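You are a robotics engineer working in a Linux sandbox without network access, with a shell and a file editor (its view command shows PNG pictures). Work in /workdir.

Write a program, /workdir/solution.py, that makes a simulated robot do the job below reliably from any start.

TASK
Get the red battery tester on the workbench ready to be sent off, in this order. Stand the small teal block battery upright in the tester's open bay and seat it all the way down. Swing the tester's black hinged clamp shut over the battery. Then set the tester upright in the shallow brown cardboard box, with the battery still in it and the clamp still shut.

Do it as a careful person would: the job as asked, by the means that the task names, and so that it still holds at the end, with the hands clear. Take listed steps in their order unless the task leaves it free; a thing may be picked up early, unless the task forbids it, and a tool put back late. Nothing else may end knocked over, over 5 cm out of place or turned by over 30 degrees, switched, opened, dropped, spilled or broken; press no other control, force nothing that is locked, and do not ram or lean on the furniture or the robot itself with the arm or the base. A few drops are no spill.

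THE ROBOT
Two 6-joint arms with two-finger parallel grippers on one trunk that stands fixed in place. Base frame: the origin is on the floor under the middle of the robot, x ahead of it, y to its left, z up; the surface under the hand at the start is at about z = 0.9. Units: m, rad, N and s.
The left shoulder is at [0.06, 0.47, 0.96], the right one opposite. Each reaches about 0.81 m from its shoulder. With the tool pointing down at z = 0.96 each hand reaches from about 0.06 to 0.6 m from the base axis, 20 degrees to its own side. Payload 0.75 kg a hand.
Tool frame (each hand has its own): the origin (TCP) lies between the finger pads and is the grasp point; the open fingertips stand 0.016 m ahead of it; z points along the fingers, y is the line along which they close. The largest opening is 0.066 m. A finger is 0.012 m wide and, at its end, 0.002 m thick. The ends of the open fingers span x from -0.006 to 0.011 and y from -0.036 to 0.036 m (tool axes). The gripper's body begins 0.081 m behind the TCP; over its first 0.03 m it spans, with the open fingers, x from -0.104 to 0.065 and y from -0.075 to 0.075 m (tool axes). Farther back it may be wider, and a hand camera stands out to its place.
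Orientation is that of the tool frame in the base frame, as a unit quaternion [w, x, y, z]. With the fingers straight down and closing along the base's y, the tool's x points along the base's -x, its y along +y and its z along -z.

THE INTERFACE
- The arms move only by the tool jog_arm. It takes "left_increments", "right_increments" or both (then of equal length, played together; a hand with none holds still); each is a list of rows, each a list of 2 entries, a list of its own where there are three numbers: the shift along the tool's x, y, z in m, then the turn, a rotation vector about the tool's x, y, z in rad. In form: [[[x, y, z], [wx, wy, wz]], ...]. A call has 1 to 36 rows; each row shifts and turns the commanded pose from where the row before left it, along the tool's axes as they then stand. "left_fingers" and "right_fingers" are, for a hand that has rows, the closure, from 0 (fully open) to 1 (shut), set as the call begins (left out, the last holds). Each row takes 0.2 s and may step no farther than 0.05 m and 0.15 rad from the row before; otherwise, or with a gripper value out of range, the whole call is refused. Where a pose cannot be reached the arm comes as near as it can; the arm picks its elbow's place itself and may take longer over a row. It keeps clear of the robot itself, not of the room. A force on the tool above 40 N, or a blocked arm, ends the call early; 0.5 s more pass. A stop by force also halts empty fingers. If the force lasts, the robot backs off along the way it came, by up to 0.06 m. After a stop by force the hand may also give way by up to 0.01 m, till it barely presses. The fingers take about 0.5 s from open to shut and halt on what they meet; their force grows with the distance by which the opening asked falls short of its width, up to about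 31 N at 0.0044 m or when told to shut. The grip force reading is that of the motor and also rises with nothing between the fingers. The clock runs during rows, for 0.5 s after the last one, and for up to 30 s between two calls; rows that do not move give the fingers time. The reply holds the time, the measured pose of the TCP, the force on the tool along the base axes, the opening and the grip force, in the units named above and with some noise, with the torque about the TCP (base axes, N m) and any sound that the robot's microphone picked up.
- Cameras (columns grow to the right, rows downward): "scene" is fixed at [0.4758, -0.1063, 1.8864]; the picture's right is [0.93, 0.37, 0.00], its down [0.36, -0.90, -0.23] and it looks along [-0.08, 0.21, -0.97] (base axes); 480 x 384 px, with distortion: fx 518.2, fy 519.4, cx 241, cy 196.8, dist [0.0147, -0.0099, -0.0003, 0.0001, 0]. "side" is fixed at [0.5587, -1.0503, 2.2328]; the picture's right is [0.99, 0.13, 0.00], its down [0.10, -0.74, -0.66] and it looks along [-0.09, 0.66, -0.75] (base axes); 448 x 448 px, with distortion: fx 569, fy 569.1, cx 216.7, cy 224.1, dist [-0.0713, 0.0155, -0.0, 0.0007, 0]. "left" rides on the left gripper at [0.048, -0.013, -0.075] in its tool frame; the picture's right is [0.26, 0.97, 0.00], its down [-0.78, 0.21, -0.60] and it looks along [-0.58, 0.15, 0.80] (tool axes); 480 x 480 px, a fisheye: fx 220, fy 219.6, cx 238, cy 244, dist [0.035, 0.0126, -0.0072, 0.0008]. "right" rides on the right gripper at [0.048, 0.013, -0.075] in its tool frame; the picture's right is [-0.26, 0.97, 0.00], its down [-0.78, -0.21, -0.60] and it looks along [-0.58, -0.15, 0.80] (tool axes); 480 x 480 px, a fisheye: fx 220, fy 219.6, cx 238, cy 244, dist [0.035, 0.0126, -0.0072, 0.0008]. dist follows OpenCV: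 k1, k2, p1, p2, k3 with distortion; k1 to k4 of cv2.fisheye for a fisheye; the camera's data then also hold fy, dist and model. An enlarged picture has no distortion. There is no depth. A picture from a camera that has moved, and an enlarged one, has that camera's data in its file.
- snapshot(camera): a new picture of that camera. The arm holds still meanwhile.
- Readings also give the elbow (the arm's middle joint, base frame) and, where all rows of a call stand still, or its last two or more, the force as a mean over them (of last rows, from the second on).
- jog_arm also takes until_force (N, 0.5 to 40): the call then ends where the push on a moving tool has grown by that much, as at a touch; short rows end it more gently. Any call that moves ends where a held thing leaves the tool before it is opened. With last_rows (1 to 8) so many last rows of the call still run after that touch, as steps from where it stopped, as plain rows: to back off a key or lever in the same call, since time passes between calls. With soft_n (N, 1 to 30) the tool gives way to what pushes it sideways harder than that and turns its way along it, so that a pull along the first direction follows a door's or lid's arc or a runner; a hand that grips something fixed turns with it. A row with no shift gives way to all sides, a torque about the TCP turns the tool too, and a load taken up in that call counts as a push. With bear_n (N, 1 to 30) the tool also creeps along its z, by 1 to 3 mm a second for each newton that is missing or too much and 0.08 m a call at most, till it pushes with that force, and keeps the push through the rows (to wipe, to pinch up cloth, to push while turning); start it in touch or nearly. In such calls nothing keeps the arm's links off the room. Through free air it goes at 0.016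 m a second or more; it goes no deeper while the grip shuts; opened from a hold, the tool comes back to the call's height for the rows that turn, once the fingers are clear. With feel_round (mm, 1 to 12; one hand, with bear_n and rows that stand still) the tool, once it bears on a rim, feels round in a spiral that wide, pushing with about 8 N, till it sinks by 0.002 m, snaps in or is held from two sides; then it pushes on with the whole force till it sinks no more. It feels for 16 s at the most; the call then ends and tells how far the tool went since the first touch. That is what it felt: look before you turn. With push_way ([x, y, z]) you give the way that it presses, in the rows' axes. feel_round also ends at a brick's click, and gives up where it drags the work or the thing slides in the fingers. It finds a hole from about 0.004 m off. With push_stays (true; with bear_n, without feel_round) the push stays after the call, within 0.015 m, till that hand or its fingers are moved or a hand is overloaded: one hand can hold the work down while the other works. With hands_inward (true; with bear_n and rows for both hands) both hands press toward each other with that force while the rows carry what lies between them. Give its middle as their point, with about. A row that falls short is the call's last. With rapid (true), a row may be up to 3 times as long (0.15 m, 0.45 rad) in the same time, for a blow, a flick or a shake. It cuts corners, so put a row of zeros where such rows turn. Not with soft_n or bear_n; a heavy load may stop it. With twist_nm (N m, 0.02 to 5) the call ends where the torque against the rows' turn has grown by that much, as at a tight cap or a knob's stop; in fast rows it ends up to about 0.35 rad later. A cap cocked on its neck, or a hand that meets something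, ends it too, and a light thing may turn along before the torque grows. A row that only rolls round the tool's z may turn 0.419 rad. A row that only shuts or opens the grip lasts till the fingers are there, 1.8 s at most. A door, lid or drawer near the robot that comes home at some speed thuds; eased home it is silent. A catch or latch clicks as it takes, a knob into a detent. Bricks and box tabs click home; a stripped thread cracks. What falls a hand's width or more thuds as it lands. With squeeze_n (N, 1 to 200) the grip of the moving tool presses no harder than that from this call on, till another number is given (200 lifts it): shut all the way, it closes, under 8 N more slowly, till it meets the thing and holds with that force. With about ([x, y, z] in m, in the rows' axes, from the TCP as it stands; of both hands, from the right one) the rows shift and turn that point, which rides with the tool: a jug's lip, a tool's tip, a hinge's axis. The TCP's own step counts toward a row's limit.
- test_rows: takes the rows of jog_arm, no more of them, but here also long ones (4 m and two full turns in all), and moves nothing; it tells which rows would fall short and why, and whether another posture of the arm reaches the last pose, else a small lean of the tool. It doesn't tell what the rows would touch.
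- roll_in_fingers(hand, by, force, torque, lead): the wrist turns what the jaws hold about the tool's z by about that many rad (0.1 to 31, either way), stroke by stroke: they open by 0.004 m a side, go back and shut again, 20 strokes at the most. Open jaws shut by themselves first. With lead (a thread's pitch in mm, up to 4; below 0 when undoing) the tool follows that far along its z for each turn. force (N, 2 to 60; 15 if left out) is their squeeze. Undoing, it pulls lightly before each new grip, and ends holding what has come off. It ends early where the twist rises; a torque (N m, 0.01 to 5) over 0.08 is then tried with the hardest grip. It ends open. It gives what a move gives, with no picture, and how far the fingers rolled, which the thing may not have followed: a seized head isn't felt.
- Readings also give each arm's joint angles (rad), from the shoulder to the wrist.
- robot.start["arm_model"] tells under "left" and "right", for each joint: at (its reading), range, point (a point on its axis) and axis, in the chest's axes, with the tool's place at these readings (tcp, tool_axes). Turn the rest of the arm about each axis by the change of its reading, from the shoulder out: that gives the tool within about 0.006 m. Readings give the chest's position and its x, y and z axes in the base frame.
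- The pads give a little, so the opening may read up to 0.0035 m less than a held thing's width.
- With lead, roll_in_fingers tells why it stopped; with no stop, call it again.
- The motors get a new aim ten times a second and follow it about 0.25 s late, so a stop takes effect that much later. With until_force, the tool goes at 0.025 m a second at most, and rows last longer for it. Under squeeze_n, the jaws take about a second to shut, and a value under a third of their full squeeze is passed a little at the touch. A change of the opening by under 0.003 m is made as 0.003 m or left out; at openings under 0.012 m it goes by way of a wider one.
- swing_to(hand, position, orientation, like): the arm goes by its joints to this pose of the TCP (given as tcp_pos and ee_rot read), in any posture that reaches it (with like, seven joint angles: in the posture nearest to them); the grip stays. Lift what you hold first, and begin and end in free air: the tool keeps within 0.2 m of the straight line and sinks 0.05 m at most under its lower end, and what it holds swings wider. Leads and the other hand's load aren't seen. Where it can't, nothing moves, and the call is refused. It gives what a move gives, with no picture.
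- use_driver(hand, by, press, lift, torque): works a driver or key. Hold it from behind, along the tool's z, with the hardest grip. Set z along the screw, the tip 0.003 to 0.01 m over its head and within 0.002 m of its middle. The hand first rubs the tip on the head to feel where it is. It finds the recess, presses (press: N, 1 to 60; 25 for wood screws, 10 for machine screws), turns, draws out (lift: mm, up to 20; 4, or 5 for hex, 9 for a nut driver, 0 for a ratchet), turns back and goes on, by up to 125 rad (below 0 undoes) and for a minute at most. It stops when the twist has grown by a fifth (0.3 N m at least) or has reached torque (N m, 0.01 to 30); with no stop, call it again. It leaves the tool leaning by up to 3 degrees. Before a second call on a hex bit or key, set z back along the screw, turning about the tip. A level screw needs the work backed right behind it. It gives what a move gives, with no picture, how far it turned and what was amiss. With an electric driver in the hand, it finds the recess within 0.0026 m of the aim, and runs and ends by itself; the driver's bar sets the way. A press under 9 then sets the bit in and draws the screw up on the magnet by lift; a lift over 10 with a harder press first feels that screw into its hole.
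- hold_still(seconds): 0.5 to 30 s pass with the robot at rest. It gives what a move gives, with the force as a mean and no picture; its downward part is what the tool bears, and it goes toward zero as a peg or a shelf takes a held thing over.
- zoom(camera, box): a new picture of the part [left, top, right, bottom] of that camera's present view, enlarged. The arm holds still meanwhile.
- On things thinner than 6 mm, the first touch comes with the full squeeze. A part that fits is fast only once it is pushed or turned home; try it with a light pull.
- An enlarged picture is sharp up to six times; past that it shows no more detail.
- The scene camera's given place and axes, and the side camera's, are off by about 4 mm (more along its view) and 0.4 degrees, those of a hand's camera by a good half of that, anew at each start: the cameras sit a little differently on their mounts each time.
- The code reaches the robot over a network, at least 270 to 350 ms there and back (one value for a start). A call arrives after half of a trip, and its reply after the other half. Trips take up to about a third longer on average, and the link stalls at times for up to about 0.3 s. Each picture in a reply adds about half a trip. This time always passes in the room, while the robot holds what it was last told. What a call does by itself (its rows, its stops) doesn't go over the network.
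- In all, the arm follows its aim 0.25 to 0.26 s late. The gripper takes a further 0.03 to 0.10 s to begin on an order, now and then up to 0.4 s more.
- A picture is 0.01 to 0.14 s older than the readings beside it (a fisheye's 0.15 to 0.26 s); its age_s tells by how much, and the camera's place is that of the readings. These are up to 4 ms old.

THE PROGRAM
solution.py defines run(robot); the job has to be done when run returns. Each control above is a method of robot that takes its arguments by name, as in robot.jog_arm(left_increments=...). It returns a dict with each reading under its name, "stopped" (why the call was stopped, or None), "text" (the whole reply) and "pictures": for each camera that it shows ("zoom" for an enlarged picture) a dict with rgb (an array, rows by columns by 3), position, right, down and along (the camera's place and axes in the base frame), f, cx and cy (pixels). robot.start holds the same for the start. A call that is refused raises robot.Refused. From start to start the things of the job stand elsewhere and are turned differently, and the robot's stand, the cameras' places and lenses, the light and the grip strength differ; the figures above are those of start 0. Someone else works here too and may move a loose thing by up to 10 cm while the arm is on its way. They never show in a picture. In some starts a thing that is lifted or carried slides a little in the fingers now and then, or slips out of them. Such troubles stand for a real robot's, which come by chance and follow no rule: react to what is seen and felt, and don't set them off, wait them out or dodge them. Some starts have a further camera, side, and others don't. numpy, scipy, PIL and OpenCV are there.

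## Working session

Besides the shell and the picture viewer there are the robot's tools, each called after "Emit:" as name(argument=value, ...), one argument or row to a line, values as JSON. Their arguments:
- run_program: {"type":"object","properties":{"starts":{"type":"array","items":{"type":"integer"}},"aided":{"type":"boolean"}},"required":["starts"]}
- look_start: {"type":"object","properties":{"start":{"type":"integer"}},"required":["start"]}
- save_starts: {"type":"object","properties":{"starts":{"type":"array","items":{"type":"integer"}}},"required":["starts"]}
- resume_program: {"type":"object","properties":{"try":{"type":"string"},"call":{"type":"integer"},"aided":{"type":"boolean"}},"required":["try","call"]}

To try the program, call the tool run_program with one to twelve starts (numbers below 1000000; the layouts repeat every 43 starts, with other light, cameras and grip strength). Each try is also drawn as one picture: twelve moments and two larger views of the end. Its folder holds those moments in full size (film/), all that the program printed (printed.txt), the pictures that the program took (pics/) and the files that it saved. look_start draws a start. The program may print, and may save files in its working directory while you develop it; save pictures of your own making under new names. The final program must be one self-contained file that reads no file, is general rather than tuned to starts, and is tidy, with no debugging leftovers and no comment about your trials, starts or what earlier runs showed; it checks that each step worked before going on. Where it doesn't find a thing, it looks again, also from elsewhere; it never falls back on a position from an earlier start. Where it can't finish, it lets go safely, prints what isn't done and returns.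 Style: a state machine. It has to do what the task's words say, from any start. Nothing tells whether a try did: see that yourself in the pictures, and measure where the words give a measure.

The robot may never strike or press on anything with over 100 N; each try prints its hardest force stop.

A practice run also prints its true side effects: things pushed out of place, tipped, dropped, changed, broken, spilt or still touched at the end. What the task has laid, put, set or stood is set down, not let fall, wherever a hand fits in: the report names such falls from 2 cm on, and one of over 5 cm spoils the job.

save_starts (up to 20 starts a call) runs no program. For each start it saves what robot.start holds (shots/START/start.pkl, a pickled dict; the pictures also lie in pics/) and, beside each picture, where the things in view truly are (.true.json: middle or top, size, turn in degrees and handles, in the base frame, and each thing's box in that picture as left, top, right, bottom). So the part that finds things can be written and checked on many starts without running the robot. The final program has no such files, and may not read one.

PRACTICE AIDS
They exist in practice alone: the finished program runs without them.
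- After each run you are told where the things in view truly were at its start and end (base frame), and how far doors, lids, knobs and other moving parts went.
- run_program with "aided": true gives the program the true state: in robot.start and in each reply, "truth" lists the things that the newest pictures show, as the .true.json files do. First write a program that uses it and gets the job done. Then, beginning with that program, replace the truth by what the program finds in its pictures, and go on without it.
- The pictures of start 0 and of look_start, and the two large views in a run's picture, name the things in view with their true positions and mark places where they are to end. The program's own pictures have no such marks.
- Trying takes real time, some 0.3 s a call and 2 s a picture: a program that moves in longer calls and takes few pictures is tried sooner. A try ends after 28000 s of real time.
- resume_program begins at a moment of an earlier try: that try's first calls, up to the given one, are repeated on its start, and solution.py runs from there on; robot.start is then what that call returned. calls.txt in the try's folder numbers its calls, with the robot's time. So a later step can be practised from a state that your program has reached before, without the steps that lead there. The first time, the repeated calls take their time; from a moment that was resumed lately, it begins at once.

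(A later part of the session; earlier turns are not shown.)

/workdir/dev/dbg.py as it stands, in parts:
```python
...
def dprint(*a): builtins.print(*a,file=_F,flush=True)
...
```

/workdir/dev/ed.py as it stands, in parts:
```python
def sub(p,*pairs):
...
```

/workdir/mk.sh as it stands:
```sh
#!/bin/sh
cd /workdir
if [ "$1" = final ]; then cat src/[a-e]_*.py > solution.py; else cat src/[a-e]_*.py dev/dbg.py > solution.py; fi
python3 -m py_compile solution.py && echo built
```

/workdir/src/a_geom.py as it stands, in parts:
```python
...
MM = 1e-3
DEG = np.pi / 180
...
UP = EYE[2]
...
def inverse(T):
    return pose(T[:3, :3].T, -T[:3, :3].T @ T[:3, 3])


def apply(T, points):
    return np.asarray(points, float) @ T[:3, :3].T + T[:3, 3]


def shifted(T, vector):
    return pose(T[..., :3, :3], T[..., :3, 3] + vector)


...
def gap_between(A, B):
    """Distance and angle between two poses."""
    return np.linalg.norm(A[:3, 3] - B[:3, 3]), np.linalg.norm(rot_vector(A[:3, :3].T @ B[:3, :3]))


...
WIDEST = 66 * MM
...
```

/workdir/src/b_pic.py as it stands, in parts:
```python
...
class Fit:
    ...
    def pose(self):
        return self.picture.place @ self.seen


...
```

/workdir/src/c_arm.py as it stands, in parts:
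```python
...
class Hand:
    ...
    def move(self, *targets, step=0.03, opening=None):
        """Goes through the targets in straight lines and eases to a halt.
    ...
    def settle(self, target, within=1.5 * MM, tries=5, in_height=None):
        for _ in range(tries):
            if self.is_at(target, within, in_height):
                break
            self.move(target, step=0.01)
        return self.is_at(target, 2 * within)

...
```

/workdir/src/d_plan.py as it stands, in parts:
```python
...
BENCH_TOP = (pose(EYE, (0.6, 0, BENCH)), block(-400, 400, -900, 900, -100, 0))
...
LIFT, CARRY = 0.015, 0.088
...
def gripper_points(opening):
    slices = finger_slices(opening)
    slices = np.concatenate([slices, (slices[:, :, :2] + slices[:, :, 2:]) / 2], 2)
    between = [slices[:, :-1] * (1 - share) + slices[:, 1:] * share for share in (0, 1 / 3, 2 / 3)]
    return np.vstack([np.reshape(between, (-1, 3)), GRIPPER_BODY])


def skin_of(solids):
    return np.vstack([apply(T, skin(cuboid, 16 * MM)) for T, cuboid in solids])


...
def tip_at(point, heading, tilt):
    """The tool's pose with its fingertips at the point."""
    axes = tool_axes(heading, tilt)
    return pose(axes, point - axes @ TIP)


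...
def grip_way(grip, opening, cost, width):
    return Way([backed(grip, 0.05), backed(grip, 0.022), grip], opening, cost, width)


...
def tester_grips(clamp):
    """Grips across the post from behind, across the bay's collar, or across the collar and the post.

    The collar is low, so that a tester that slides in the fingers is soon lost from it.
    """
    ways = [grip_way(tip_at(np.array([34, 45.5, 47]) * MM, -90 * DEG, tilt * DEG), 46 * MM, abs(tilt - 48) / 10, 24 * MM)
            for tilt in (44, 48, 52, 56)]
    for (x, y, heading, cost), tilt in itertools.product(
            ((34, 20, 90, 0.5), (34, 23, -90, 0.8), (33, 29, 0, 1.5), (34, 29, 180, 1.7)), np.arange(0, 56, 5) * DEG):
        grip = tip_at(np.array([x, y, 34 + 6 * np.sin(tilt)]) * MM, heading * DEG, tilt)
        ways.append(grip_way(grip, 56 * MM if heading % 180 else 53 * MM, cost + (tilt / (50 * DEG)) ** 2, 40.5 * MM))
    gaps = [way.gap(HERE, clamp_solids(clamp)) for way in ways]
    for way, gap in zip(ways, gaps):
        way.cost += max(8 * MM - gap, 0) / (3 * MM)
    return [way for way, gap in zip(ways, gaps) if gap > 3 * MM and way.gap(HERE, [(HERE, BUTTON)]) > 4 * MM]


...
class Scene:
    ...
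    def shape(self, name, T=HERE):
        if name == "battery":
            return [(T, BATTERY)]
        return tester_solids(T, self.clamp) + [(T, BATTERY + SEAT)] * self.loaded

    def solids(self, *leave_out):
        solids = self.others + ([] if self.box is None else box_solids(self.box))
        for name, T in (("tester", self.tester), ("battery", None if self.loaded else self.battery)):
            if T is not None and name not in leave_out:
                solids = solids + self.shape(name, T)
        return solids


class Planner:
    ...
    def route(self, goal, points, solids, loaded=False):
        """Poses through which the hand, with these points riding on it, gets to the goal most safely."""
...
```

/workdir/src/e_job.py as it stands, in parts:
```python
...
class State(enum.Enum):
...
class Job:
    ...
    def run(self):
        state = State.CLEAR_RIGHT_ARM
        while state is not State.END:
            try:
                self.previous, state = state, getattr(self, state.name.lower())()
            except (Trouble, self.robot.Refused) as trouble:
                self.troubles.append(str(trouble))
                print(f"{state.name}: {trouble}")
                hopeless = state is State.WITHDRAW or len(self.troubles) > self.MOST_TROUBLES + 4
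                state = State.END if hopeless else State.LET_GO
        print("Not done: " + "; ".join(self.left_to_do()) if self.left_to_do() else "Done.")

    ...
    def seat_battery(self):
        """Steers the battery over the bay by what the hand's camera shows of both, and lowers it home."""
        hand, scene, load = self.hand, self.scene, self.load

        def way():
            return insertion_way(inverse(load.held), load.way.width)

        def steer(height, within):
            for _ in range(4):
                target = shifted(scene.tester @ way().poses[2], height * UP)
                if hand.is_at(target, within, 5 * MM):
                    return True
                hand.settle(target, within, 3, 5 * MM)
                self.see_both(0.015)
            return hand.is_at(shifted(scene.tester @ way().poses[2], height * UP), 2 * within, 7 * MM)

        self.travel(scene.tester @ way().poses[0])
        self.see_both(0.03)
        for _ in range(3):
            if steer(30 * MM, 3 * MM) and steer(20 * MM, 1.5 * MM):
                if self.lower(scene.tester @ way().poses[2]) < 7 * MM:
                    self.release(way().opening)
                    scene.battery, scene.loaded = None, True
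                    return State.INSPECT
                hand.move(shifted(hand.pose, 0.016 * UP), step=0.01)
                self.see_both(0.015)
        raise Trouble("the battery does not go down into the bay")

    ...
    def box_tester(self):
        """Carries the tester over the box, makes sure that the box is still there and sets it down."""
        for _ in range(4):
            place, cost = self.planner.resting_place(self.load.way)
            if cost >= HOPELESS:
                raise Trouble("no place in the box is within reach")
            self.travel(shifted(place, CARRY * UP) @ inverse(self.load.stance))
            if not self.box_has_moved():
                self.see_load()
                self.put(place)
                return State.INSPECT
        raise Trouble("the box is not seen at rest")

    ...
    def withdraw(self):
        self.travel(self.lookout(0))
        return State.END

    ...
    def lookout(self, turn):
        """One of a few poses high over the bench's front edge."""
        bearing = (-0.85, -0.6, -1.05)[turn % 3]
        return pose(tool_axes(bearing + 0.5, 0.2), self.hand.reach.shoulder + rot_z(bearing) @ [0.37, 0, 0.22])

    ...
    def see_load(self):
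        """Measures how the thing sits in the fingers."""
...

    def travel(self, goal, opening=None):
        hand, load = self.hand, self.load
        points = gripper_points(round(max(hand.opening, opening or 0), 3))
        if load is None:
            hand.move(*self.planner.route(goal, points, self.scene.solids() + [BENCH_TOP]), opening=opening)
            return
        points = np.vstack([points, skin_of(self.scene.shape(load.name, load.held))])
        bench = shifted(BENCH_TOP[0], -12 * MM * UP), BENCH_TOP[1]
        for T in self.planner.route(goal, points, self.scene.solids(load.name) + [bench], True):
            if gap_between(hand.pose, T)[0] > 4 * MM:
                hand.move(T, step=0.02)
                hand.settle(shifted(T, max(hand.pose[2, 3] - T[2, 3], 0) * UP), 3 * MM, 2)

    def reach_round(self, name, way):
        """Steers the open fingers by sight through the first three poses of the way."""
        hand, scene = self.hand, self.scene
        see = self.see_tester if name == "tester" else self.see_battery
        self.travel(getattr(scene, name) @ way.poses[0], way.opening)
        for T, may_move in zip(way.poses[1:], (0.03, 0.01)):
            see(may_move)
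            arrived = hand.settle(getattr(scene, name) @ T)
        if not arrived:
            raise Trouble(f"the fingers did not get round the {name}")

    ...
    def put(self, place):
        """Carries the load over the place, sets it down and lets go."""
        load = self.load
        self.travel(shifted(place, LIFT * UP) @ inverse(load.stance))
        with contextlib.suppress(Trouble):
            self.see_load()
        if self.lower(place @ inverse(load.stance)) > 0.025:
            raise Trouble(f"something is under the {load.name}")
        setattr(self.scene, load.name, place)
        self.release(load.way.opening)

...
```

```bash
cd /workdir && cat dev/dbg.py dev/sum.py dev/carry.py dev/tr.sh dev/ed.py dev/v18.py dev/v16.py; ls runs
```

```text
import pickle,builtins,time,traceback
np.set_printoptions(precision=4,suppress=True,linewidth=200)
_F=open('dbg.txt','w')
def dprint(*a): builtins.print(*a,file=_F,flush=True)
GOAL=[HERE];LOG=[];J=[None];TR={}
def truth(r): return {t['name']+('_top' if 'top' in t else ''):t for t in r.get('truth',[])}
def nm(w):
    if w is None:return '--'
    T=w.poses[-1];return f"h{np.arctan2(-T[0,1],T[1,1])/DEG:.0f}t{np.arctan2(-T[2,0],-T[2,2])/DEG:.0f}"+'P'*int(w.width==24*MM)
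def pl(T):return 'None' if T is None else f"({T[0,3]*1e3:.0f},{T[1,3]*1e3:.0f},{T[2,3]*1e3-900:.1f} y{yaw_of(T)/DEG:.0f} l{lean_of(T)/DEG:.1f})"
def v(a,k=1,n=0):return '['+' '.join(f"{x*k:.{n}f}" for x in a)+']'
class Proxy:
    def __init__(s,r): s.r=r;s.start=r.start;s.Refused=r.Refused;s.n=0
    def __getattr__(s,k):
        def f(**kw):
            r=getattr(s.r,k)(**kw);s.n+=1;TR.update(truth(r))
            if k in('jog_arm','swing_to'):
                H=J[0].hand;old=H.reply;H.reply=r;M=H.reading;P=H.pose;H.reply=old
                extra=[l for l in r['text'].split('\n') if not l.startswith(('left_','right_','chest','clock','stops so far')) and 'joints allow' not in l];o=''
                tr=truth(r)
                for q in('battery tester','block battery'):
                    if q in tr:o+=f" {q[-6]}{v(np.array(tr[q]['centre'])-[0,0,.9],1e3)}{tr[q]['yaw']:.0f}/{tr[q]['tilt']}"
                if 'battery tester contact clamp' in tr:o+=f" cl{tr['battery tester contact clamp']['now']:.0f}"
                dprint(f"   .{s.n} t{r['clock']:.0f} n{len(kw.get('left_increments',[]))} p{v(P[:3,3]-[0,0,.9],1e3)} e{v(P[:3,3]-GOAL[0][:3,3],1e3)} q{v((H.reach.joints(M)[0]-H.reach.joints(H.aim)[0])[1:3],1e3)}{abs(H.reach.joints(M)[0]-H.reach.joints(H.aim)[0])[3:].max()*1e3:.0f} s{H.reach.joints(M)[1]*1e3:.0f} F{np.linalg.norm(r['left_contact_force']):.0f} op{r['left_opening']*1e3:.0f}/{r['left_finger_force']:.0f}{o}",r['stopped'] or '',extra or '')
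            else: s.last=(s.n,list(r['pictures'].values())[0])
            return r
        return f
_pi=Picture.__init__
def _pinit(s,d):
    _pi(s,d);s.data=d;s.n=J[0].robot.n if J[0] else 0
Picture.__init__=_pinit
def snap(p):return dict(n=p.n,pic={k:x for k,x in p.data.items()},place=p.place.copy(),clear=np.packbits(p.clear),on_hand=p.on_hand,truth=dict(TR))
def wrapf(name,show,keep=None):
    f=globals()[name]
    def g(*a,**k):
        r=f(*a,**k)
        if sys._getframe(1).f_code.co_name not in('fits','refit_tester','<genexpr>','<listcomp>','search_tester','search_battery') or name.startswith('search'):
            dprint('  ',name,show(r,*a));LOG.append((name,keep(r,*a) if keep else None))
        return r
    globals()[name]=g
import sys
print=lambda *a:(builtins.print(*a) if a[0].startswith(("Done","Not done")) else None)
_sf=lambda r,p,*a:'None' if r is None else f"#{r.picture.n} {r.worth:.2f} {r.share:.2f} {r.count} {pl(r.pose)}"
_kf=lambda r,p,*a:dict(p=snap(r.picture if r else p),seen=r and r.seen,share=r and r.share,args=a,mount=J[0].hand.mount,opening=J[0].hand.opening)
for _n in('fit_held_battery','best_fit','refit_tester','fit_tester','fit_battery','search_tester','search_battery'):wrapf(_n,_sf,_kf)
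wrapf('clamp_angle',lambda r,*a:f"{r[0]/DEG:.0f} {r[1]:.2f}",lambda r,p,seen:dict(p=snap(p),seen=seen,r=r))
wrapf('marked_way_round',lambda r,*a:f"{pl(r[0])} {r[1]:.2f}")
wrapf('search_box',lambda r,*a:f"{pl(r[0])} {r[1]:.2f}",lambda r,ps,*a:dict(ps=[snap(p) for p in ps],r=r))
wrapf('find_obstacles',lambda r,*a:' '.join(v([*T[:2,3],*c[1]],1e3) for T,c in r if T[1,3]>-.1),lambda r,ps,known:dict(ps=[snap(p) for p in ps],r=r,known=known))
def wrapm(cls,name,before=None,after=None):
    f=getattr(cls,name)
    def g(s,*a,**k):
        if before:dprint(before(s,*a))
        try:r=f(s,*a,**k)
        except Trouble as t:
            if before and name.upper() in State.__members__:dprint('!!!',t)
            raise
        if after:dprint(after(s,r,*a))
        return r
    setattr(cls,name,g)
for _s in State:
    if _s.name!='END':wrapm(Job,_s.name.lower(),lambda s,n=_s.name:f"== {n} T{pl(s.scene.tester)} B{pl(s.scene.battery)} cl{s.scene.clamp/DEG:.0f} loaded{s.scene.loaded} dq{v(s.hand.calibration.errors[:6],1/DEG)} off{v([*s.hand.calibration.errors[6:],s.hand.calibration.rise],1e3)}")
wrapm(Job,'take',lambda s,n,w:f" take {n} {nm(w)}")
wrapm(Job,'put',lambda s,p:f" put {pl(p)}")
wrapm(Job,'lower',lambda s,p,*a:f" lower {pl(p)}")
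wrapm(Job,'choose',None,lambda s,r,*a:f" choose {nm(r)}")
wrapm(Job,'see_load',None,lambda s,r,*a:f"   tip in load {v(apply(inverse(s.load.held),TIP),1e3,1)} turn {v(rot_vector((s.load.way.poses[-1]@s.load.held)[:3,:3]),1/DEG)}")
wrapm(Job,'see_both',None,lambda s,r,*a:f"   foot in bay {pl(shifted(inverse(s.scene.tester)@s.hand.pose@s.load.held,-SEAT+[0,0,.9]))}")
_mv=Hand.move
def _move(s,*t,**k):
    GOAL[0]=t[-1];return _mv(s,*t,**k)
Hand.move=_move
def run(robot):
    J[0]=Job(Proxy(robot))
    try:J[0].run()
    except Exception:
        dprint(traceback.format_exc());raise
    finally:pickle.dump(LOG,open('log.pkl','wb'))
import sys,glob,re
for d in sorted(glob.glob(f'/workdir/runs/{sys.argv[1]}_start*')):
    o=[];t=open(d+'/dbg.txt').read()
    for l in t.split('\n'):
        if l.startswith('=='):o.append(l.split()[1].lower().replace('_battery','B').replace('_tester','T'))
        elif l.startswith('!!!'):o.append('<<'+l[4:]+'>>')
        elif l.startswith((' choose',' take')):o.append(l.split()[-1])
        elif l.startswith(('Traceback',)):o.append('CRASH '+t.strip().split('\n')[-1])
    o=[x for x in o if x not in('decide','clear_right_arm','let_go')]
    print(d.split('/')[-1],' '.join(x for i,x in enumerate(o) if not i or x!=o[i-1])[:int(sys.argv[2]) if sys.argv[2:] else 500])
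import sys,glob,re
for d in sorted(sum([glob.glob(f'/workdir/runs/{a}_start*') for a in sys.argv[1:]],[])):
    try:t=open(d+'/dbg.txt').read().split('\n')
    except: continue
    o=None
    for l in t:
        if l.startswith(' take tester'):
            if o and len(o)>1:print(d[14:],*o)
            o=[l.split()[-1]]
        elif o is not None:
            m=re.search(r'p\[(\S+) (\S+) (\S+)\].* op(\d+)/(\d+) t\[\S+ \S+ (\S+)\](\S+)/(\d+)',l)
            if m and int(m[5])>8:
                if len(o)==1:o.append('F'+m[5]);z0=int(m[3])-int(m[6])
                x=f"{m[6]}:{int(m[3])-int(m[6])-z0}/{m[8]}"
                if int(m[6])>46:o.append(x)
            if l.startswith(('== INSPECT','== SURVEY')):
                if len(o)>1:print(d[14:],*o)
                o=None
#!/bin/sh
# tr.sh RUN [lines before] [max troubles]
grep -m ${3:-9} -B ${2:-4} '^!!!' /workdir/runs/$1/dbg.txt | cut -c1-${4:-135}
def sub(p,*pairs):
    p='/workdir/src/'+p;s=open(p).read()
    for a,b in pairs:
        if isinstance(a,tuple):
            i=s.index(a[0]);j=s.index(a[1],i+1);s=s[:i]+b+s[j:]
        else:
            assert s.count(a)==1,(p,a,s.count(a));s=s.replace(a,b)
    open(p,'w').write(s)
from common import *
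ims=[]
for a in sys.argv[1:]:
    run,ns=a.split(':');L=log(run)
    for n in map(int,ns.split(',')):
        d=[d for k,d in L if isinstance(d,dict) and 'p' in d and d['p']['n']==n][-1];p=unsnap(d['p']);p.rgb=255*(p.rgb/255)**.7
        im=overlay(p,text=f"{run} {n}",mask=False)
        if d.get('seen') is not None:
            for c in ([BATTERY] if any(k in('fit_held_battery','search_battery') and e and e['p']['n']==n for k,e in L) else [CASE,COLLAR,POST]):wire(im,p,d['seen'],c)
        ims.append(im)
grid(ims,3,size=480)
from common import *
ims=[]
for a in sys.argv[1:]:
    run,ns=a.split(':');L=log(run)
    for n in map(int,ns.split(',')):
        d=[d for k,d in L if k=='fit_tester' and d['p']['n']==n][0];p=unsnap(d['p']);g,cl,ld=d['args'][:3]
        F=refit_tester(p,g,cl,ld);seen=F.seen;r=reaches_for(p,g[:3,3],11*MM,1.8*MM)[-1]
        E=tester_edges(inverse(seen)[:3,3],cl,ld);E,f,nr,st=match_edges(p,seen,E,r)
        at=p.project(apply(seen,E[:,:3]));ok=(st>2.5)&(abs(((at-f)*nr).sum(1))<.43*r)
        p.rgb=255*(p.rgb/255)**.7
        im=overlay(p,text=f"{run} {n} {F.share:.2f}")
        for u,o,s in zip(at,ok,st):cv2.circle(im,tuple(np.round(u).astype(int).tolist()),1,(0,255,0) if o else (255,255,0) if s>2.5 else (255,0,255),-1)
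        ims.append(im);print(n,f"{r:.1f} f{p.focus[0]:.0f}",[f"{ok[E[:,9]==c].sum()}/{(E[:,9]==c).sum()}" for c in range(6)])
grid(ims,3,size=520)
004_start0
005_start0
005_start3
006_start0
007_start3
008_start5
008_start6
009_start14
009_start21
009_start3
010_start3
011_start14
011_start3
012_start3
013_start0
013_start1
013_start2
013_start4
013_start5
013_start6
014_start0
014_start1
014_start2
014_start4
015_start0
015_start1
015_start2
015_start4
015_start7
015_start8
016_start1
017_start1
018_start1
019_start1
019_start10
019_start11
019_start9
020_start1
020_start9
021_start12
```

```bash
cd /workdir && awk '/== TAKE_TESTER/,0' runs/021_start12/dbg.txt | cut -c1-150 | head -70; cd dev && python3 v18.py 021_start12:106,108,114
```

```text
== TAKE_TESTER T(542,283,0.0 y136 l0.0) BNone cl0 loadedTrue dq[-1 0 0 1 0 0] off[-3 -4 1]
 choose h-90t44P
 take tester h-90t44P
   .100 t190 n17 p[456 238 96] e[-0 -4 -1] q[-6 3]2 s126 F15 op46/0 t[552 281 39]136/0 a[509 286 54]136/0 cl1  
   refit_tester #101 0.75 0.75 268 (544,277,-0.4 y136 l0.8)
   .102 t194 n5 p[472 250 75] e[-1 1 -1] q[-8 -7]5 s128 F7 op46/0 t[552 281 39]136/0 a[509 286 54]136/0 cl1  
   refit_tester #103 0.77 0.77 241 (545,276,0.1 y137 l0.1)
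   .104 t198 n5 p[482 259 60] e[-1 -0 -0] q[-10 -5]10 s132 F7 op46/0 t[552 281 39]136/0 a[509 286 54]136/0 cl1  
   .105 t201 n8 p[482 260 59] e[-0 1 -1] q[-7 -4]8 s132 F7 op24/32 t[553 281 39]137/0 a[511 286 54]137/0 cl1  
   best_fit #106 0.81 0.81 167 (546,276,-0.2 y137 l0.2)
   tip in load [35.4 46.4 46.0] turn [0 0 0]
   .107 t203 n4 p[483 259 71] e[0 -1 -3] q[37 6]5 s126 F11 op24/33 t[552 280 46]137/6 a[511 285 63]137/6 cl1  
   best_fit #108 0.82 0.82 185 (541,271,6.7 y137 l6.2)
   tip in load [35.4 45.0 45.8] turn [6 -0 1]
== BOX_TESTER T(545,276,0.0 y137 l0.0) BNone cl0 loadedTrue dq[-1 -0 1 1 1 0] off[-3 -4 1]
   .109 t206 n7 p[482 259 163] e[-1 1 -0] q[35 9]9 s90 F10 op24/33 t[547 275 124]136/23 a[510 285 148]136/23 cl1  
   .110 t210 n16 p[454 -4 162] e[0 1 -1] q[2 7]12 s65 F23 op24/33 t[474 -60 122]50/23 a[482 -23 146]50/23 cl1  
   .111 t212 n3 p[453 -4 147] e[-0 0 -4] q[11 -1]8 s72 F7 op24/33 t[473 -61 108]49/23 a[481 -24 132]49/23 cl1  
   search_box (543,-48,0.0 y0 l0.0) 0.32
   best_fit #114 0.77 0.77 193 (456,-51,72.9 y50 l21.9)
   tip in load [35.5 43.6 47.4] turn [22 -1 0]
 put (472,-66,4.0 y50 l0.0)
   .115 t217 n6 p[456 -6 89] e[1 -1 9] q[-4 -14]17 s94 F7 op24/33 t[478 -66 56]50/16 a[484 -27 77]49/16 cl1  
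   best_fit #116 0.81 0.81 190 (464,-60,18.5 y49 l15.0)
   tip in load [35.2 45.4 47.5] turn [16 0 -1]
 lower (453,-4,65.0 y140 l136.0)
   .117 t218 n2 p[455 -4 84] e[1 0 -1] q[21 -14]12 s96 F11 op24/33 t[477 -65 53]49/13 a[483 -25 73]49/13 cl1  
   .118 t220 n2 p[453 -4 80] e[-1 0 -0] q[3 -8]7 s99 F7 op24/33 t[476 -66 51]49/9 a[480 -25 70]49/9 cl1  
   .119 t221 n2 p[452 -5 76] e[-1 -0 1] q[-7 -6]8 s100 F6 op24/33 t[476 -66 50]49/8 a[480 -25 67]49/7 cl1  
   .120 t222 n2 p[453 -5 72] e[0 -1 -0] q[-4 -10]9 s100 F6 op24/33 t[478 -67 47]49/5 a[481 -26 64]49/5 cl1  
   .121 t224 n2 p[453 -5 68] e[-0 -0 -0] q[-3 -12]14 s101 F6 op24/33 t[477 -67 46]49/2 a[481 -25 61]49/2 cl1  
   .122 t225 n2 p[453 -4 64] e[-1 0 0] q[-5 -10]14 s103 F7 op24/33 t[478 -67 44]49/0 a[480 -25 58]49/0 cl1  
   .123 t226 n2 p[454 -5 64] e[0 -0 4] q[-11 -10]15 s104 F7 op24/33 t[478 -68 43]49/0 a[481 -26 58]49/0 cl1  
   .124 t228 n4 p[454 -5 64] e[1 -0 4] q[-10 -10]9 s103 F8 op46/0 t[479 -68 43]49/0 a[481 -26 58]49/0 cl1  
   .125 t231 n8 p[428 18 105] e[1 1 -5] q[32 -7]9 s120 F17 op46/0 t[479 -68 43]49/0 a[481 -26 58]49/0 cl1  
== INSPECT T(472,-66,4.0 y50 l0.0) BNone cl0 loadedTrue dq[-1 -0 1 1 1 0] off[-3 -4 1]
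   .126 t234 n11 p[475 61 172] e[1 -0 4] q[-5 6]7 s63 F21 op66/0 t[479 -68 43]49/0 a[481 -26 58]49/0 cl1  
   refit_tester #127 0.78 0.78 209 (476,-66,4.7 y49 l0.9)
   clamp_angle 2 0.87
   fit_tester #127 0.85 0.85 225 (476,-66,4.7 y49 l0.9)
   clamp_angle 2 0.87
   fit_tester #127 0.85 0.85 225 (476,-66,4.7 y49 l0.9)
== DECIDE T(475,-64,4.0 y49 l0.0) BNone cl0 loadedTrue dq[-1 -0 1 1 1 0] off[-2 -4 2]
== WITHDRAW T(475,-64,4.0 y49 l0.0) BNone cl0 loadedTrue dq[-1 -0 1 1 1 0] off[-2 -4 2]
   .128 t240 n15 p[302 193 284] e[-2 1 4] q[17 9]7 s75 F9 op66/0 t[479 -68 43]49/0 a[481 -26 58]49/0 cl1  
```

View /workdir/pics/a.png

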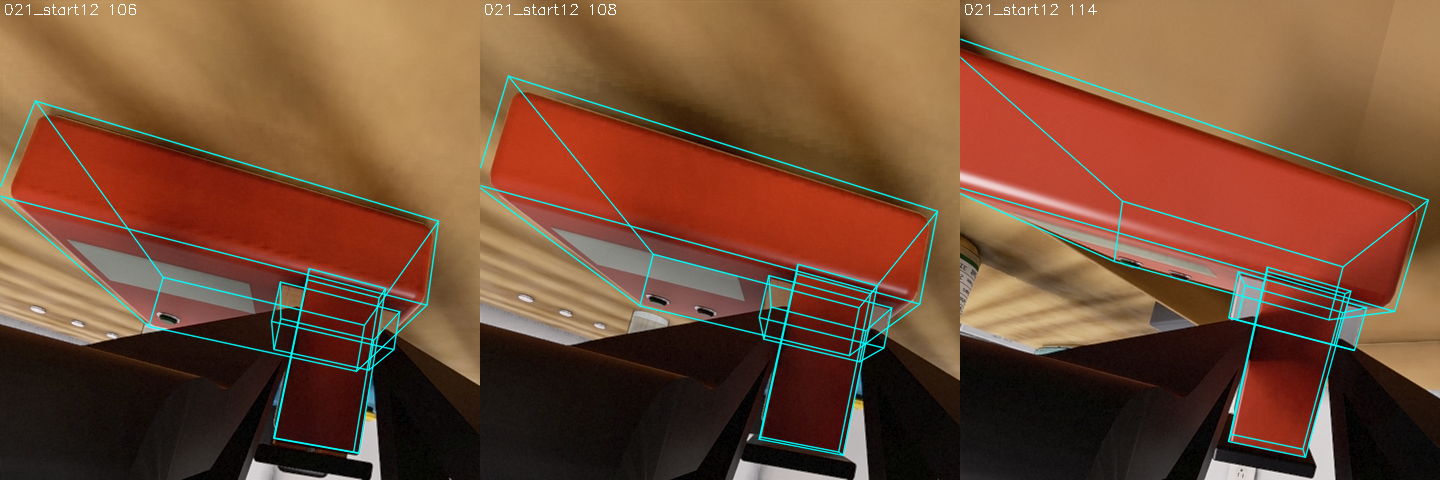

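```bash
cd /workdir/dev && cat > /tmp/e.py <<'EOF'
from ed import sub
sub('d_plan.py',
("""    ways = [grip_way(tip_at(np.array([34, 45.5, 47]) * MM, -90 * DEG, tilt * DEG), 46 * MM, abs(tilt - 48) / 10, 24 * MM)
            for tilt in (44, 48, 52, 56)]
""","""    ways = [grip_way(tip_at(np.array([34, 43, 48]) * MM, -90 * DEG, tilt * DEG), 46 * MM, abs(tilt - 50) / 10, 24 * MM)
            for tilt in (44, 48, 52, 56)]
"""))
sub('e_job.py',
(("    def travel(self, goal, opening=None):","    def reach_round("),
'''    def travel(self, goal, opening):
        """Takes the empty hand to the goal."""
        points = gripper_points(round(max(self.hand.opening, opening), 3))
        self.hand.move(*self.planner.route(goal, points, self.scene.solids() + [BENCH_TOP]), opening=opening)

    def carry(self, goal, looks=2):
        """Takes the load to the goal; once raised it is looked at, and the way chosen anew if it has slid."""
        hand, load = self.hand, self.load
        skin = skin_of(self.scene.shape(load.name, load.held))
        points = np.vstack([gripper_points(round(hand.opening, 3)), skin])
        bench = shifted(BENCH_TOP[0], -12 * MM * UP), BENCH_TOP[1]
        for T in self.planner.route(goal, points, self.scene.solids(load.name) + [bench], True):
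            rise = T[2, 3] - hand.pose[2, 3]
            if gap_between(hand.pose, T)[0] > 4 * MM:
                hand.move(T, step=0.02)
                hand.settle(shifted(T, max(hand.pose[2, 3] - T[2, 3], 0) * UP), 3 * MM, 2)
            if looks and rise > 0.035:
                held = load.held
                self.see_load()
                if abs(apply(load.held @ inverse(held), skin) - skin).max() > 6 * MM:
                    self.carry(goal, looks - 1)
                    return

'''),
("self.travel(scene.tester @ way().poses[0])","self.carry(scene.tester @ way().poses[0])"),
("self.travel(shifted(place, CARRY * UP) @ inverse(self.load.stance))","self.carry(shifted(place, CARRY * UP) @ inverse(self.load.stance))"),
("self.travel(shifted(place, LIFT * UP) @ inverse(load.stance))","self.carry(shifted(place, LIFT * UP) @ inverse(load.stance))"),
("self.travel(self.lookout(0))","self.travel(self.lookout(0), WIDEST)"),
("            except (Trouble, self.robot.Refused) as trouble:","            except Exception as trouble:"),
)
s=open('/workdir/dev/dbg.py').read()
s=s.replace("""        except Trouble as t:
            if before and name.upper() in State.__members__:dprint('!!!',t)
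""","""        except Exception as t:
            if before and name.upper() in State.__members__:dprint('!!!',t if isinstance(t,Trouble) else 'CRASH '+repr(t)+' '+traceback.format_exc()[-600:].replace('\\n','|'))
""")
open('/workdir/dev/dbg.py','w').write(s)
EOF
python3 - < /tmp/e.py && cd .. && ./mk.sh && cd dev && python3 p1.py 2>&1 | tail -45 | cut -c1-110
```

```text
built
shut_grips h-90t44P h-90t48P h-90t52P h-90t56P h90t-0 h90t5 h90t10 h90t15 h90t20 h90t25 h90t30 h90t35 h90t40 h
open_grips h-90t44P h-90t48P h-90t52P h-90t56P h90t5 h90t10 h90t15 h90t20 h90t25 h90t30 h90t35 h90t40 h90t45 h
0 (0.55,0.14,-27) 13 SHIFT h-0t45 (0.40,0.32,0) ins h90t25 0.0 push h-0t45 0.0 lift h-90t48P 0.2 5s
1 (0.60,0.16,36) 14 SHIFT h-90t48P (0.42,0.22,0) ins h90t35 1.4 push h-0t45 0.0 lift h-90t48P 0.5 5s
2 (0.54,0.12,10) 12 SHIFT h-90t48P (0.39,0.24,0) ins h90t20 0.1 push h-0t45 0.0 lift h-90t48P 0.2 5s
3 (0.53,0.19,-84) | 21 TURN h90t15 (0.47,0.22,-15) ins h90t25 0.0 push h20t45 0.3 lift h-90t48P 0.2 4s
4 (0.45,0.15,-176) | 21 TURN h90t-0 (0.45,0.15,120) ins h90t30 1.9 push h180t45 0.0 lift h-90t48P 0.2 6s
5 (0.41,0.11,9) ins h-0t30 7.1 push h-0t45 0.0 lift h-90t48P 0.2 4s
6 (0.42,0.13,82) ins h90t15 0.5 push h180t45 0.0 lift h-90t48P 0.2 3s
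7 (0.57,0.23,2) 12 SHIFT h-0t50 (0.39,0.17,0) ins h90t20 0.3 push h-0t45 0.0 lift h-90t48P 0.2 5s
8 (0.56,0.13,-91) 8 SHIFT h90t30 (0.53,0.22,150) ins h90t35 2.0 push h180t45 0.0 lift h-90t48P 0.2 5s
9 (0.59,0.10,-122) 105 SHIFT h90t35 (0.41,0.28,165) ins h90t15 3.1 push h180t45 0.0 lift h-90t48P 1.5 5s
10 (0.51,0.16,-107) | 21 TURN h90t15 (0.45,0.19,-30) ins h90t25 0.2 push h40t45 1.3 lift h-90t48P 0.2 4s
11 (0.60,0.18,169) | 21 TURN h90t40 (0.51,0.21,150) ins h90t45 1.2 push h180t45 0.0 lift h-90t48P 0.2 5s
12 (0.64,0.19,143) 13 SHIFT h180t45 (0.49,0.34,135) ins h90t40 2.2 push h180t45 0.0 lift h-90t48P 0.2 5s
13 (0.62,0.14,17) 13 SHIFT h-90t44P (0.51,0.23,120) ins h90t25 1.3 push h180t45 0.0 lift h-90t48P 0.2 5s
14 (0.58,0.23,21) 8 SHIFT h-90t48P (0.52,0.29,105) 8 BAT h90t40 ins h90t15 0.3 push h180t45 0.0 lift h-90t48P 
15 (0.59,0.12,-10) 16 SHIFT h-0t50 (0.41,0.21,0) ins h90t15 0.3 push h-0t45 0.0 lift h-90t48P 0.2 5s
16 (0.46,0.15,55) 12 SHIFT h-0t50 (0.40,0.18,75) ins h90t20 0.1 push h180t45 0.0 lift h-90t48P 0.2 5s
17 (0.41,0.14,-117) | 21 TURN h90t5 (0.38,0.17,-45) ins h90t25 0.0 push h20t45 0.3 lift h-90t48P 0.2 5s
18 (0.55,0.18,-94) | 21 TURN h90t20 (0.46,0.18,-30) ins h90t25 0.0 push h40t45 1.3 lift h-90t48P 0.2 5s
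19 (0.62,0.26,19) 12 SHIFT h-0t50 (0.44,0.23,0) 55 BAT h-0t-30 ins h90t25 0.1 push h-0t45 0.0 lift h-90t48P 0.
20 (0.50,0.09,133) 20 SHIFT h90t5 (0.44,0.12,135) ins h90t25 0.0 push h180t45 0.0 lift h-90t52P 2.1 5s
21 (0.47,0.15,153) | 21 TURN h90t-0 (0.47,0.15,120) ins h90t25 0.0 push h180t45 0.0 lift h-90t48P 0.2 5s
22 (0.43,0.16,-73) 64 BAT h-0t10 | 21 TURN h90t-0 (0.43,0.16,-30) ins h90t20 0.1 push h-0t45 0.0 lift h-90t48P
23 (0.39,0.13,166) | 21 TURN h90t-0 (0.39,0.16,120) ins h90t15 1.1 push h180t45 0.0 lift h-90t48P 0.2 5s
24 (0.57,0.21,95) ins h180t30 7.7 push h180t45 0.0 lift h-90t48P 0.2 4s
25 (0.63,0.18,148) 14 SHIFT h180t45 (0.54,0.27,135) 7 BAT h-0t-30 ins h90t20 0.1 push h180t45 0.0 lift h-90t48
26 (0.46,0.11,117) ins h90t15 0.7 push h180t45 0.0 lift h-90t52P 2.1 4s
27 (0.46,0.22,175) 8 BAT h-0t-20 | 21 TURN h90t-0 (0.46,0.22,135) ins h90t25 0.0 push h180t45 0.0 lift h-90t48
28 (0.61,0.12,-15) 22 SHIFT h-0t50 (0.43,0.24,0) 94 BAT h-0t-10 ins h90t25 0.0 push h-0t45 0.0 lift h-90t48P 0
29 (0.46,0.07,-5) 12 SHIFT h-90t48P (0.40,0.19,0) ins h90t25 2.8 push h-0t45 0.0 lift h-90t48P 3.4 5s
30 (0.42,0.10,84) 77 BAT h-0t20 ins h90t15 2.7 push h180t45 0.0 lift h-90t48P 0.5 4s
31 (0.65,0.20,-151) 11 SHIFT h90t35 (0.56,0.29,150) 60 BAT h-90t40 ins h90t20 0.1 push h180t45 0.0 lift h-90t4
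32 (0.53,0.16,1) 7 SHIFT h-90t48P (0.44,0.31,30) ins h90t25 0.2 push h-0t45 0.0 lift h-90t48P 0.2 5s
33 (0.59,0.20,1) | 23 TURN h-0t50 (0.59,0.20,45) ins h-0t30 7.1 push h-0t45 0.0 lift h-90t44P 0.8 5s
34 (0.58,0.30,-97) | 21 TURN h90t15 (0.52,0.30,165) ins h90t25 0.0 push h40t45 1.3 lift h-90t48P 0.2 4s
35 (0.42,0.11,-24) 69 SHIFT h-90t48P (0.39,0.17,-15) ins h90t30 0.3 push h-0t45 0.0 lift h-90t52P 2.1 6s
36 (0.40,0.14,-172) | 21 TURN h90t-0 (0.40,0.17,120) ins h90t25 0.0 push h180t45 0.0 lift h-90t48P 0.2 5s
37 (0.56,0.12,-159) | 21 TURN h90t20 (0.53,0.21,150) ins h90t25 0.0 push h140t45 1.4 lift h-90t48P 0.2 5s
38 (0.55,0.10,-144) 12 SHIFT h90t25 (0.49,0.19,150) ins h90t25 2.7 push h180t45 0.0 lift h-90t52P 2.1 6s
39 (0.55,0.11,-50) 15 SHIFT h-0t50 (0.40,0.17,-15) 64 BAT h-0t10 ins h90t20 0.1 push h-0t45 0.0 lift h-90t48P 
40 (0.64,0.23,94) 13 SHIFT h-90t48P (0.52,0.23,120) ins h90t15 3.2 push h180t45 0.0 lift h-90t48P 0.4 4s
41 (0.43,0.11,-175) 8 BAT h-0t-10 | 22 TURN h90t-0 (0.43,0.17,135) ins h90t20 0.1 push h180t45 0.0 lift h-90t4
42 (0.52,0.12,83) 10 SHIFT h-90t48P (0.40,0.09,105) ins h90t25 0.0 push h180t45 0.0 lift h-90t52P 2.0 6s
```

Emit:
run_program(
  starts=[12,13,15,16],
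  aided=true,
)

```text
start 12: the program ran to its end; ended at 230 s after 129 calls; force stops 0; side effects: none; picture: runs/022_start12/film.png
truly, at the start (base frame, m): block battery middle [0.447, 0.242, 0.924], turned 120.0 degrees; battery tester bay top [0.598, 0.19, 0.93], turned 53.0 degrees; battery tester contact clamp middle [0.574, 0.158, 1.016], turned to 115.0 degrees (shut 0.0, open 115.0); battery tester middle [0.64, 0.19, 0.939], turned 143.0 degrees; ornament box top [0.55, -0.05, 0.904], turned -180.0 degrees; empty can middle [0.45, -0.45, 0.961], turned -90.0 degrees; battery tester test button middle [0.626, 0.228, 0.938], slid to -0.0 (shut 0.0, open 0.004); pool water tester read button middle [0.587, 0.45, 0.943], slid to -0.0 (shut 0.0, open 0.004); ornament box middle [0.55, -0.05, 0.93], turned -180.0 degrees
truly, at the end (base frame, m): block battery middle [0.489, -0.029, 0.958], turned 40.0 degrees; battery tester bay top [0.491, -0.029, 0.934], turned -50.0 degrees; battery tester contact clamp middle [0.494, -0.033, 0.988], turned to 1.1 degrees (shut 0.0, open 115.0); battery tester middle [0.481, -0.07, 0.943], turned 40.0 degrees; ornament box top [0.55, -0.05, 0.904], turned -180.0 degrees; empty can middle [0.45, -0.45, 0.961], turned -90.0 degrees; battery tester test button middle [0.521, -0.065, 0.942], slid to -0.0 (shut 0.0, open 0.004); ornament box middle [0.55, -0.05, 0.93], turned -180.0 degrees; pool water tester read button middle [0.587, 0.45, 0.943], slid to -0.0 (shut 0.0, open 0.004)
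truly, parts that move: battery tester contact clamp turns from 0 (shut) to 115 (open) degrees: 115 at the start, 1.1 to 115 on the way, 1.1 at the end; battery tester test button slides from 0 (shut) to 4 (open) mm: -0 at the start, -0 to -0 on the way, -0 at the end; pool water tester read button slides from 0 (shut) to 4 (open) mm: -0 at the start, -0 to -0 on the way, -0 at the end; pool water tester light cap turns from 0 (shut) to 110 (open) degrees: -0 at the start, -0 to -0 on the way, -0 at the end; battery drawer slides from 0 (shut) to 400 (open) mm: 0 at the start, 0 to 0 on the way, 0 at the end; pool test drawer slides from 0 (shut) to 400 (open) mm: 0 at the start, 0 to 0 on the way, 0 at the end; date label printer power switch turns from 0 (shut) to 36 (open) degrees: -0 at the start, -0 to -0 on the way, -0 at the end; date label printer print button slides from 0 (shut) to 4 (open) mm: -0 at the start, -0 to -0 on the way, -0 at the end
Done.

start 13: the program ran to its end; ended at 245 s after 138 calls; force stops 0; side effects: none; picture: runs/022_start13/film.png
truly, at the start (base frame, m): block battery middle [0.405, 0.181, 0.924], turned -71.0 degrees; battery tester bay top [0.65, 0.173, 0.93], turned -73.0 degrees; battery tester contact clamp middle [0.639, 0.212, 1.016], turned to 115.0 degrees (shut 0.0, open 115.0); battery tester middle [0.625, 0.14, 0.939], turned 17.0 degrees; ornament box top [0.555, -0.08, 0.904], turned -1.0 degrees; ornament box middle [0.555, -0.08, 0.93], turned -1.0 degrees; pool water tester read button middle [0.537, 0.4, 0.943], slid to -0.0 (shut 0.0, open 0.004)
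truly, at the end (base frame, m): block battery middle [0.489, -0.058, 0.958], turned 49.0 degrees; battery tester bay top [0.49, -0.058, 0.934], turned -40.0 degrees; battery tester contact clamp middle [0.494, -0.061, 0.988], turned to 1.2 degrees (shut 0.0, open 115.0); battery tester middle [0.487, -0.1, 0.943], turned 50.0 degrees; ornament box top [0.555, -0.08, 0.904], turned -1.0 degrees; empty can middle [0.4, -0.5, 0.961], turned -90.0 degrees; pool water tester read button middle [0.537, 0.4, 0.943], slid to -0.0 (shut 0.0, open 0.004); battery tester test button middle [0.526, -0.088, 0.942], slid to -0.0 (shut 0.0, open 0.004)
truly, parts that move: battery tester contact clamp turns from 0 (shut) to 115 (open) degrees: 115 at the start, 1.2 to 115 on the way, 1.2 at the end; pool water tester read button slides from 0 (shut) to 4 (open) mm: -0 at the start, -0 to -0 on the way, -0 at the end; battery tester test button slides from 0 (shut) to 4 (open) mm: -0 at the start, -0 to -0 on the way, -0 at the end; pool water tester light cap turns from 0 (shut) to 110 (open) degrees: -0 at the start, -0 to -0 on the way, -0 at the end; battery drawer slides from 0 (shut) to 400 (open) mm: 0 at the start, 0 to 0 on the way, 0 at the end; pool test drawer slides from 0 (shut) to 400 (open) mm: 0 at the start, 0 to 0 on the way, 0 at the end; date label printer power switch turns from 0 (shut) to 36 (open) degrees: -0 at the start, -0 to -0 on the way, -0 at the end; date label printer print button slides from 0 (shut) to 4 (open) mm: -0 at the start, -0 to -0 on the way, -0 at the end
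Done.

start 15: the program ran to its end; ended at 196 s after 114 calls; force stops 0; side effects: none; picture: runs/022_start15/film.png
truly, at the start (base frame, m): block battery middle [0.571, 0.282, 0.924], turned -39.0 degrees; battery tester bay top [0.626, 0.136, 0.93], turned -100.0 degrees; battery tester contact clamp middle [0.633, 0.175, 1.016], turned to 115.0 degrees (shut 0.0, open 115.0); battery tester middle [0.588, 0.117, 0.939], turned -10.0 degrees; ornament box top [0.5, -0.1, 0.904], turned -180.0 degrees; empty can middle [0.4, -0.5, 0.961], turned -90.0 degrees; pool water tester read button middle [0.537, 0.4, 0.943], slid to -0.0 (shut 0.0, open 0.004); battery tester test button middle [0.618, 0.089, 0.938], slid to -0.0 (shut 0.0, open 0.004); pool water tester middle [0.6, 0.4, 0.922], turned -90.0 degrees; pool water tester light cap middle [0.637, 0.4, 0.973], turned to -0.0 degrees (shut 0.0, open 110.0); ornament box middle [0.5, -0.1, 0.93], turned -180.0 degrees
truly, at the end (base frame, m): block battery middle [0.433, -0.074, 0.958], turned 51.0 degrees; battery tester bay top [0.434, -0.074, 0.934], turned -39.0 degrees; battery tester contact clamp middle [0.438, -0.077, 0.988], turned to 1.2 degrees (shut 0.0, open 115.0); battery tester middle [0.433, -0.116, 0.943], turned 51.0 degrees; ornament box top [0.5, -0.1, 0.904], turned -180.0 degrees; empty can middle [0.4, -0.5, 0.961], turned -90.0 degrees; pool water tester read button middle [0.537, 0.4, 0.943], slid to -0.0 (shut 0.0, open 0.004); battery tester test button middle [0.471, -0.104, 0.942], slid to -0.0 (shut 0.0, open 0.004); ornament box middle [0.5, -0.1, 0.93], turned -180.0 degrees; pool water tester light cap middle [0.637, 0.4, 0.973], turned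 to -0.0 degrees (shut 0.0, open 110.0); pool water tester middle [0.6, 0.4, 0.922], turned -90.0 degrees
truly, parts that move: battery tester contact clamp turns from 0 (shut) to 115 (open) degrees: 115 at the start, 0.8 to 115 on the way, 1.2 at the end; pool water tester read button slides from 0 (shut) to 4 (open) mm: -0 at the start, -0 to -0 on the way, -0 at the end; battery tester test button slides from 0 (shut) to 4 (open) mm: -0 at the start, -0 to -0 on the way, -0 at the end; pool water tester light cap turns from 0 (shut) to 110 (open) degrees: -0 at the start, -0 to -0 on the way, -0 at the end; battery drawer slides from 0 (shut) to 400 (open) mm: 0 at the start, 0 to 0 on the way, 0 at the end; pool test drawer slides from 0 (shut) to 400 (open) mm: 0 at the start, 0 to 0 on the way, 0 at the end; date label printer power switch turns from 0 (shut) to 36 (open) degrees: -0 at the start, -0 to -0 on the way, -0 at the end; bulb drawer slides from 0 (shut) to 400 (open) mm: 0 at the start, 0 to 0 on the way, 0 at the end
Done.

start 16: the program ran to its end; ended at 183 s after 106 calls; force stops 0; side effects: none; picture: runs/022_start16/film.png
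truly, at the start (base frame, m): block battery middle [0.612, 0.244, 0.924], turned -68.0 degrees; battery tester bay top [0.459, 0.192, 0.93], turned -35.0 degrees; battery tester contact clamp middle [0.426, 0.215, 1.016], turned to 115.0 degrees (shut 0.0, open 115.0); battery tester middle [0.46, 0.15, 0.939], turned 55.0 degrees; ornament box top [0.5, -0.1, 0.904], turned -180.0 degrees; empty can middle [0.4, -0.5, 0.961], turned -90.0 degrees; battery tester test button middle [0.498, 0.165, 0.938], slid to -0.0 (shut 0.0, open 0.004); pool water tester read button middle [0.537, 0.4, 0.943], slid to -0.0 (shut 0.0, open 0.004); pool water tester middle [0.6, 0.4, 0.922], turned -90.0 degrees; pool water tester light cap middle [0.637, 0.4, 0.973], turned to -0.0 degrees (shut 0.0, open 110.0); ornament box middle [0.5, -0.1, 0.93], turned -180.0 degrees
truly, at the end (base frame, m): block battery middle [0.437, -0.081, 0.958], turned 51.0 degrees; battery tester bay top [0.438, -0.082, 0.934], turned -39.0 degrees; battery tester contact clamp middle [0.442, -0.085, 0.988], turned to 1.1 degrees (shut 0.0, open 115.0); battery tester middle [0.436, -0.124, 0.943], turned 51.0 degrees; ornament box top [0.5, -0.1, 0.904], turned -180.0 degrees; empty can middle [0.4, -0.5, 0.961], turned -90.0 degrees; pool water tester read button middle [0.537, 0.4, 0.943], slid to -0.0 (shut 0.0, open 0.004); battery tester test button middle [0.474, -0.111, 0.942], slid to -0.0 (shut 0.0, open 0.004); ornament box middle [0.5, -0.1, 0.93], turned -180.0 degrees
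truly, parts that move: battery tester contact clamp turns from 0 (shut) to 115 (open) degrees: 115 at the start, 1.1 to 115 on the way, 1.1 at the end; battery tester test button slides from 0 (shut) to 4 (open) mm: -0 at the start, -0 to -0 on the way, -0 at the end; pool water tester read button slides from 0 (shut) to 4 (open) mm: -0 at the start, -0 to -0 on the way, -0 at the end; pool water tester light cap turns from 0 (shut) to 110 (open) degrees: -0 at the start, -0 to -0 on the way, -0 at the end; battery drawer slides from 0 (shut) to 400 (open) mm: 0 at the start, 0 to 0 on the way, 0 at the end; pool test drawer slides from 0 (shut) to 400 (open) mm: 0 at the start, 0 to 0 on the way, 0 at the end; date label printer power switch turns from 0 (shut) to 36 (open) degrees: -0 at the start, -0 to -0 on the way, -0 at the end; date label printer print button slides from 0 (shut) to 4 (open) mm: -0 at the start, -0 to -0 on the way, -0 at the end
Done.
```

```bash
cd /workdir && python3 dev/sum.py 022 && python3 dev/carry.py 022 | cut -c1-200; grep -h -A1 'op24/' runs/022_*/dbg.txt | head -0; grep -h 'tip in load \[3' runs/022_*/dbg.txt | tr -d '\n' | sed 's/ *tip in load//g' | cut -c1-1500
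```

```text
022_start12 survey shift h180t45 inspect shift h-90t40 takeB h90t15 seatB inspect shut_clamp h180t30 inspect takeT h-90t44P boxT inspect withdraw
022_start13 survey shift h-0t45 inspect takeB h90t25 seatB inspect shut_clamp h-0t45 inspect shift h90t15 inspect takeT h-90t48P boxT inspect withdraw
022_start15 survey shift h-0t50 inspect takeB h90t20 seatB inspect shut_clamp h-0t45 inspect takeT h-90t48P boxT inspect withdraw
022_start16 survey shift h-0t50 inspect takeB h90t25 seatB inspect shut_clamp h-0t45 inspect takeT h-90t48P boxT inspect withdraw
022_start12 h180t45 F33 55:0/0 54:0/0 60:0/1 54:-1/0 50:-1/0
022_start12 h-90t44P F33 48:0/0 54:0/0 133:0/1 130:1/2 58:-1/1 51:0/1 48:0/1
022_start13 h-0t45 F20 49:-1/1 55:0/0 54:0/1 59:-1/1 56:0/1 55:1/1 52:1/1 49:0/1
022_start13 h90t15 F20 50:0/1 52:-1/0 50:-1/1 59:-1/0 56:0/0 55:-1/1 53:-1/1
022_start13 h-90t48P F20 49:2/1 53:1/1 135:1/1 133:1/1 57:1/1 50:2/1 48:1/1
022_start15 h-0t50 F28 48:1/1 57:1/1 62:-1/1 57:-1/1 55:-2/1 51:-1/1 47:-1/1
022_start15 h-90t48P F28 48:0/1 53:0/0 133:0/0 131:0/1 57:1/1 52:1/1 50:1/1
022_start16 h-0t50 F33 47:0/1 54:0/0 59:-1/0 54:0/0 50:0/0 47:-1/1
022_start16 h-90t48P F33 51:1/1 134:0/1 126:3/1 56:2/1 52:2/1 49:1/1
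 [34.8 28.1 33.6] turn [0 -1 0] [34.6 28.1 33.5] turn [0 -1 0] [34.9 28.1 33.7] turn [0 -1 1] [35.7 43.0 48.0] turn [0 0 1] [35.4 43.5 48.5] turn [0 1 0] [35.4 42.6 48.0] turn [0 0 1] [35.1 43.9 49.1] turn [1 1 -0] [35.2 43.6 49.0] turn [-0 1 -0] [34.7 30.7 35.6] turn [-0 0 -1] [34.6 30.8 35.6] turn [-0 -0 -1] [34.8 30.7 35.8] turn [-0 -0 -1] [32.9 20.4 31.8] turn [-0 0 -0] [32.9 20.4 31.8] turn [-0 0 -0] [33.1 20.4 32.1] turn [-1 0 -0] [35.1 41.4 46.9] turn [0 0 1] [35.2 41.3 46.9] turn [1 -0 1] [35.2 41.2 46.9] turn [1 -1 1] [35.1 41.3 47.3] turn [1 -0 1] [35.0 41.8 47.7] turn [1 -0 0] [33.1 27.8 36.3] turn [1 -0 0] [33.3 27.8 36.2] turn [0 -1 0] [33.1 27.9 36.4] turn [1 -0 0] [32.1 42.7 48.6] turn [0 -0 -0] [32.5 41.7 48.9] turn [1 -1 1] [32.5 41.5 48.9] turn [1 -1 1] [32.2 41.5 49.4] turn [1 -0 0] [32.1 42.1 49.9] turn [1 -0 -0] [34.1 29.3 33.5] turn [0 0 -0] [34.3 29.4 33.5] turn [-1 0 -1] [33.6 29.5 33.8] turn [0 0 -1] [33.5 42.2 46.2] turn [-0 -1 0] [33.9 41.1 46.5] turn [-0 -0 1] [34.0 41.0 46.5] turn [0 -0 1] [33.9 40.9 46.8] turn [0 -0 1] [33.7 41.2 47.0] turn [-0 -0 1]
```

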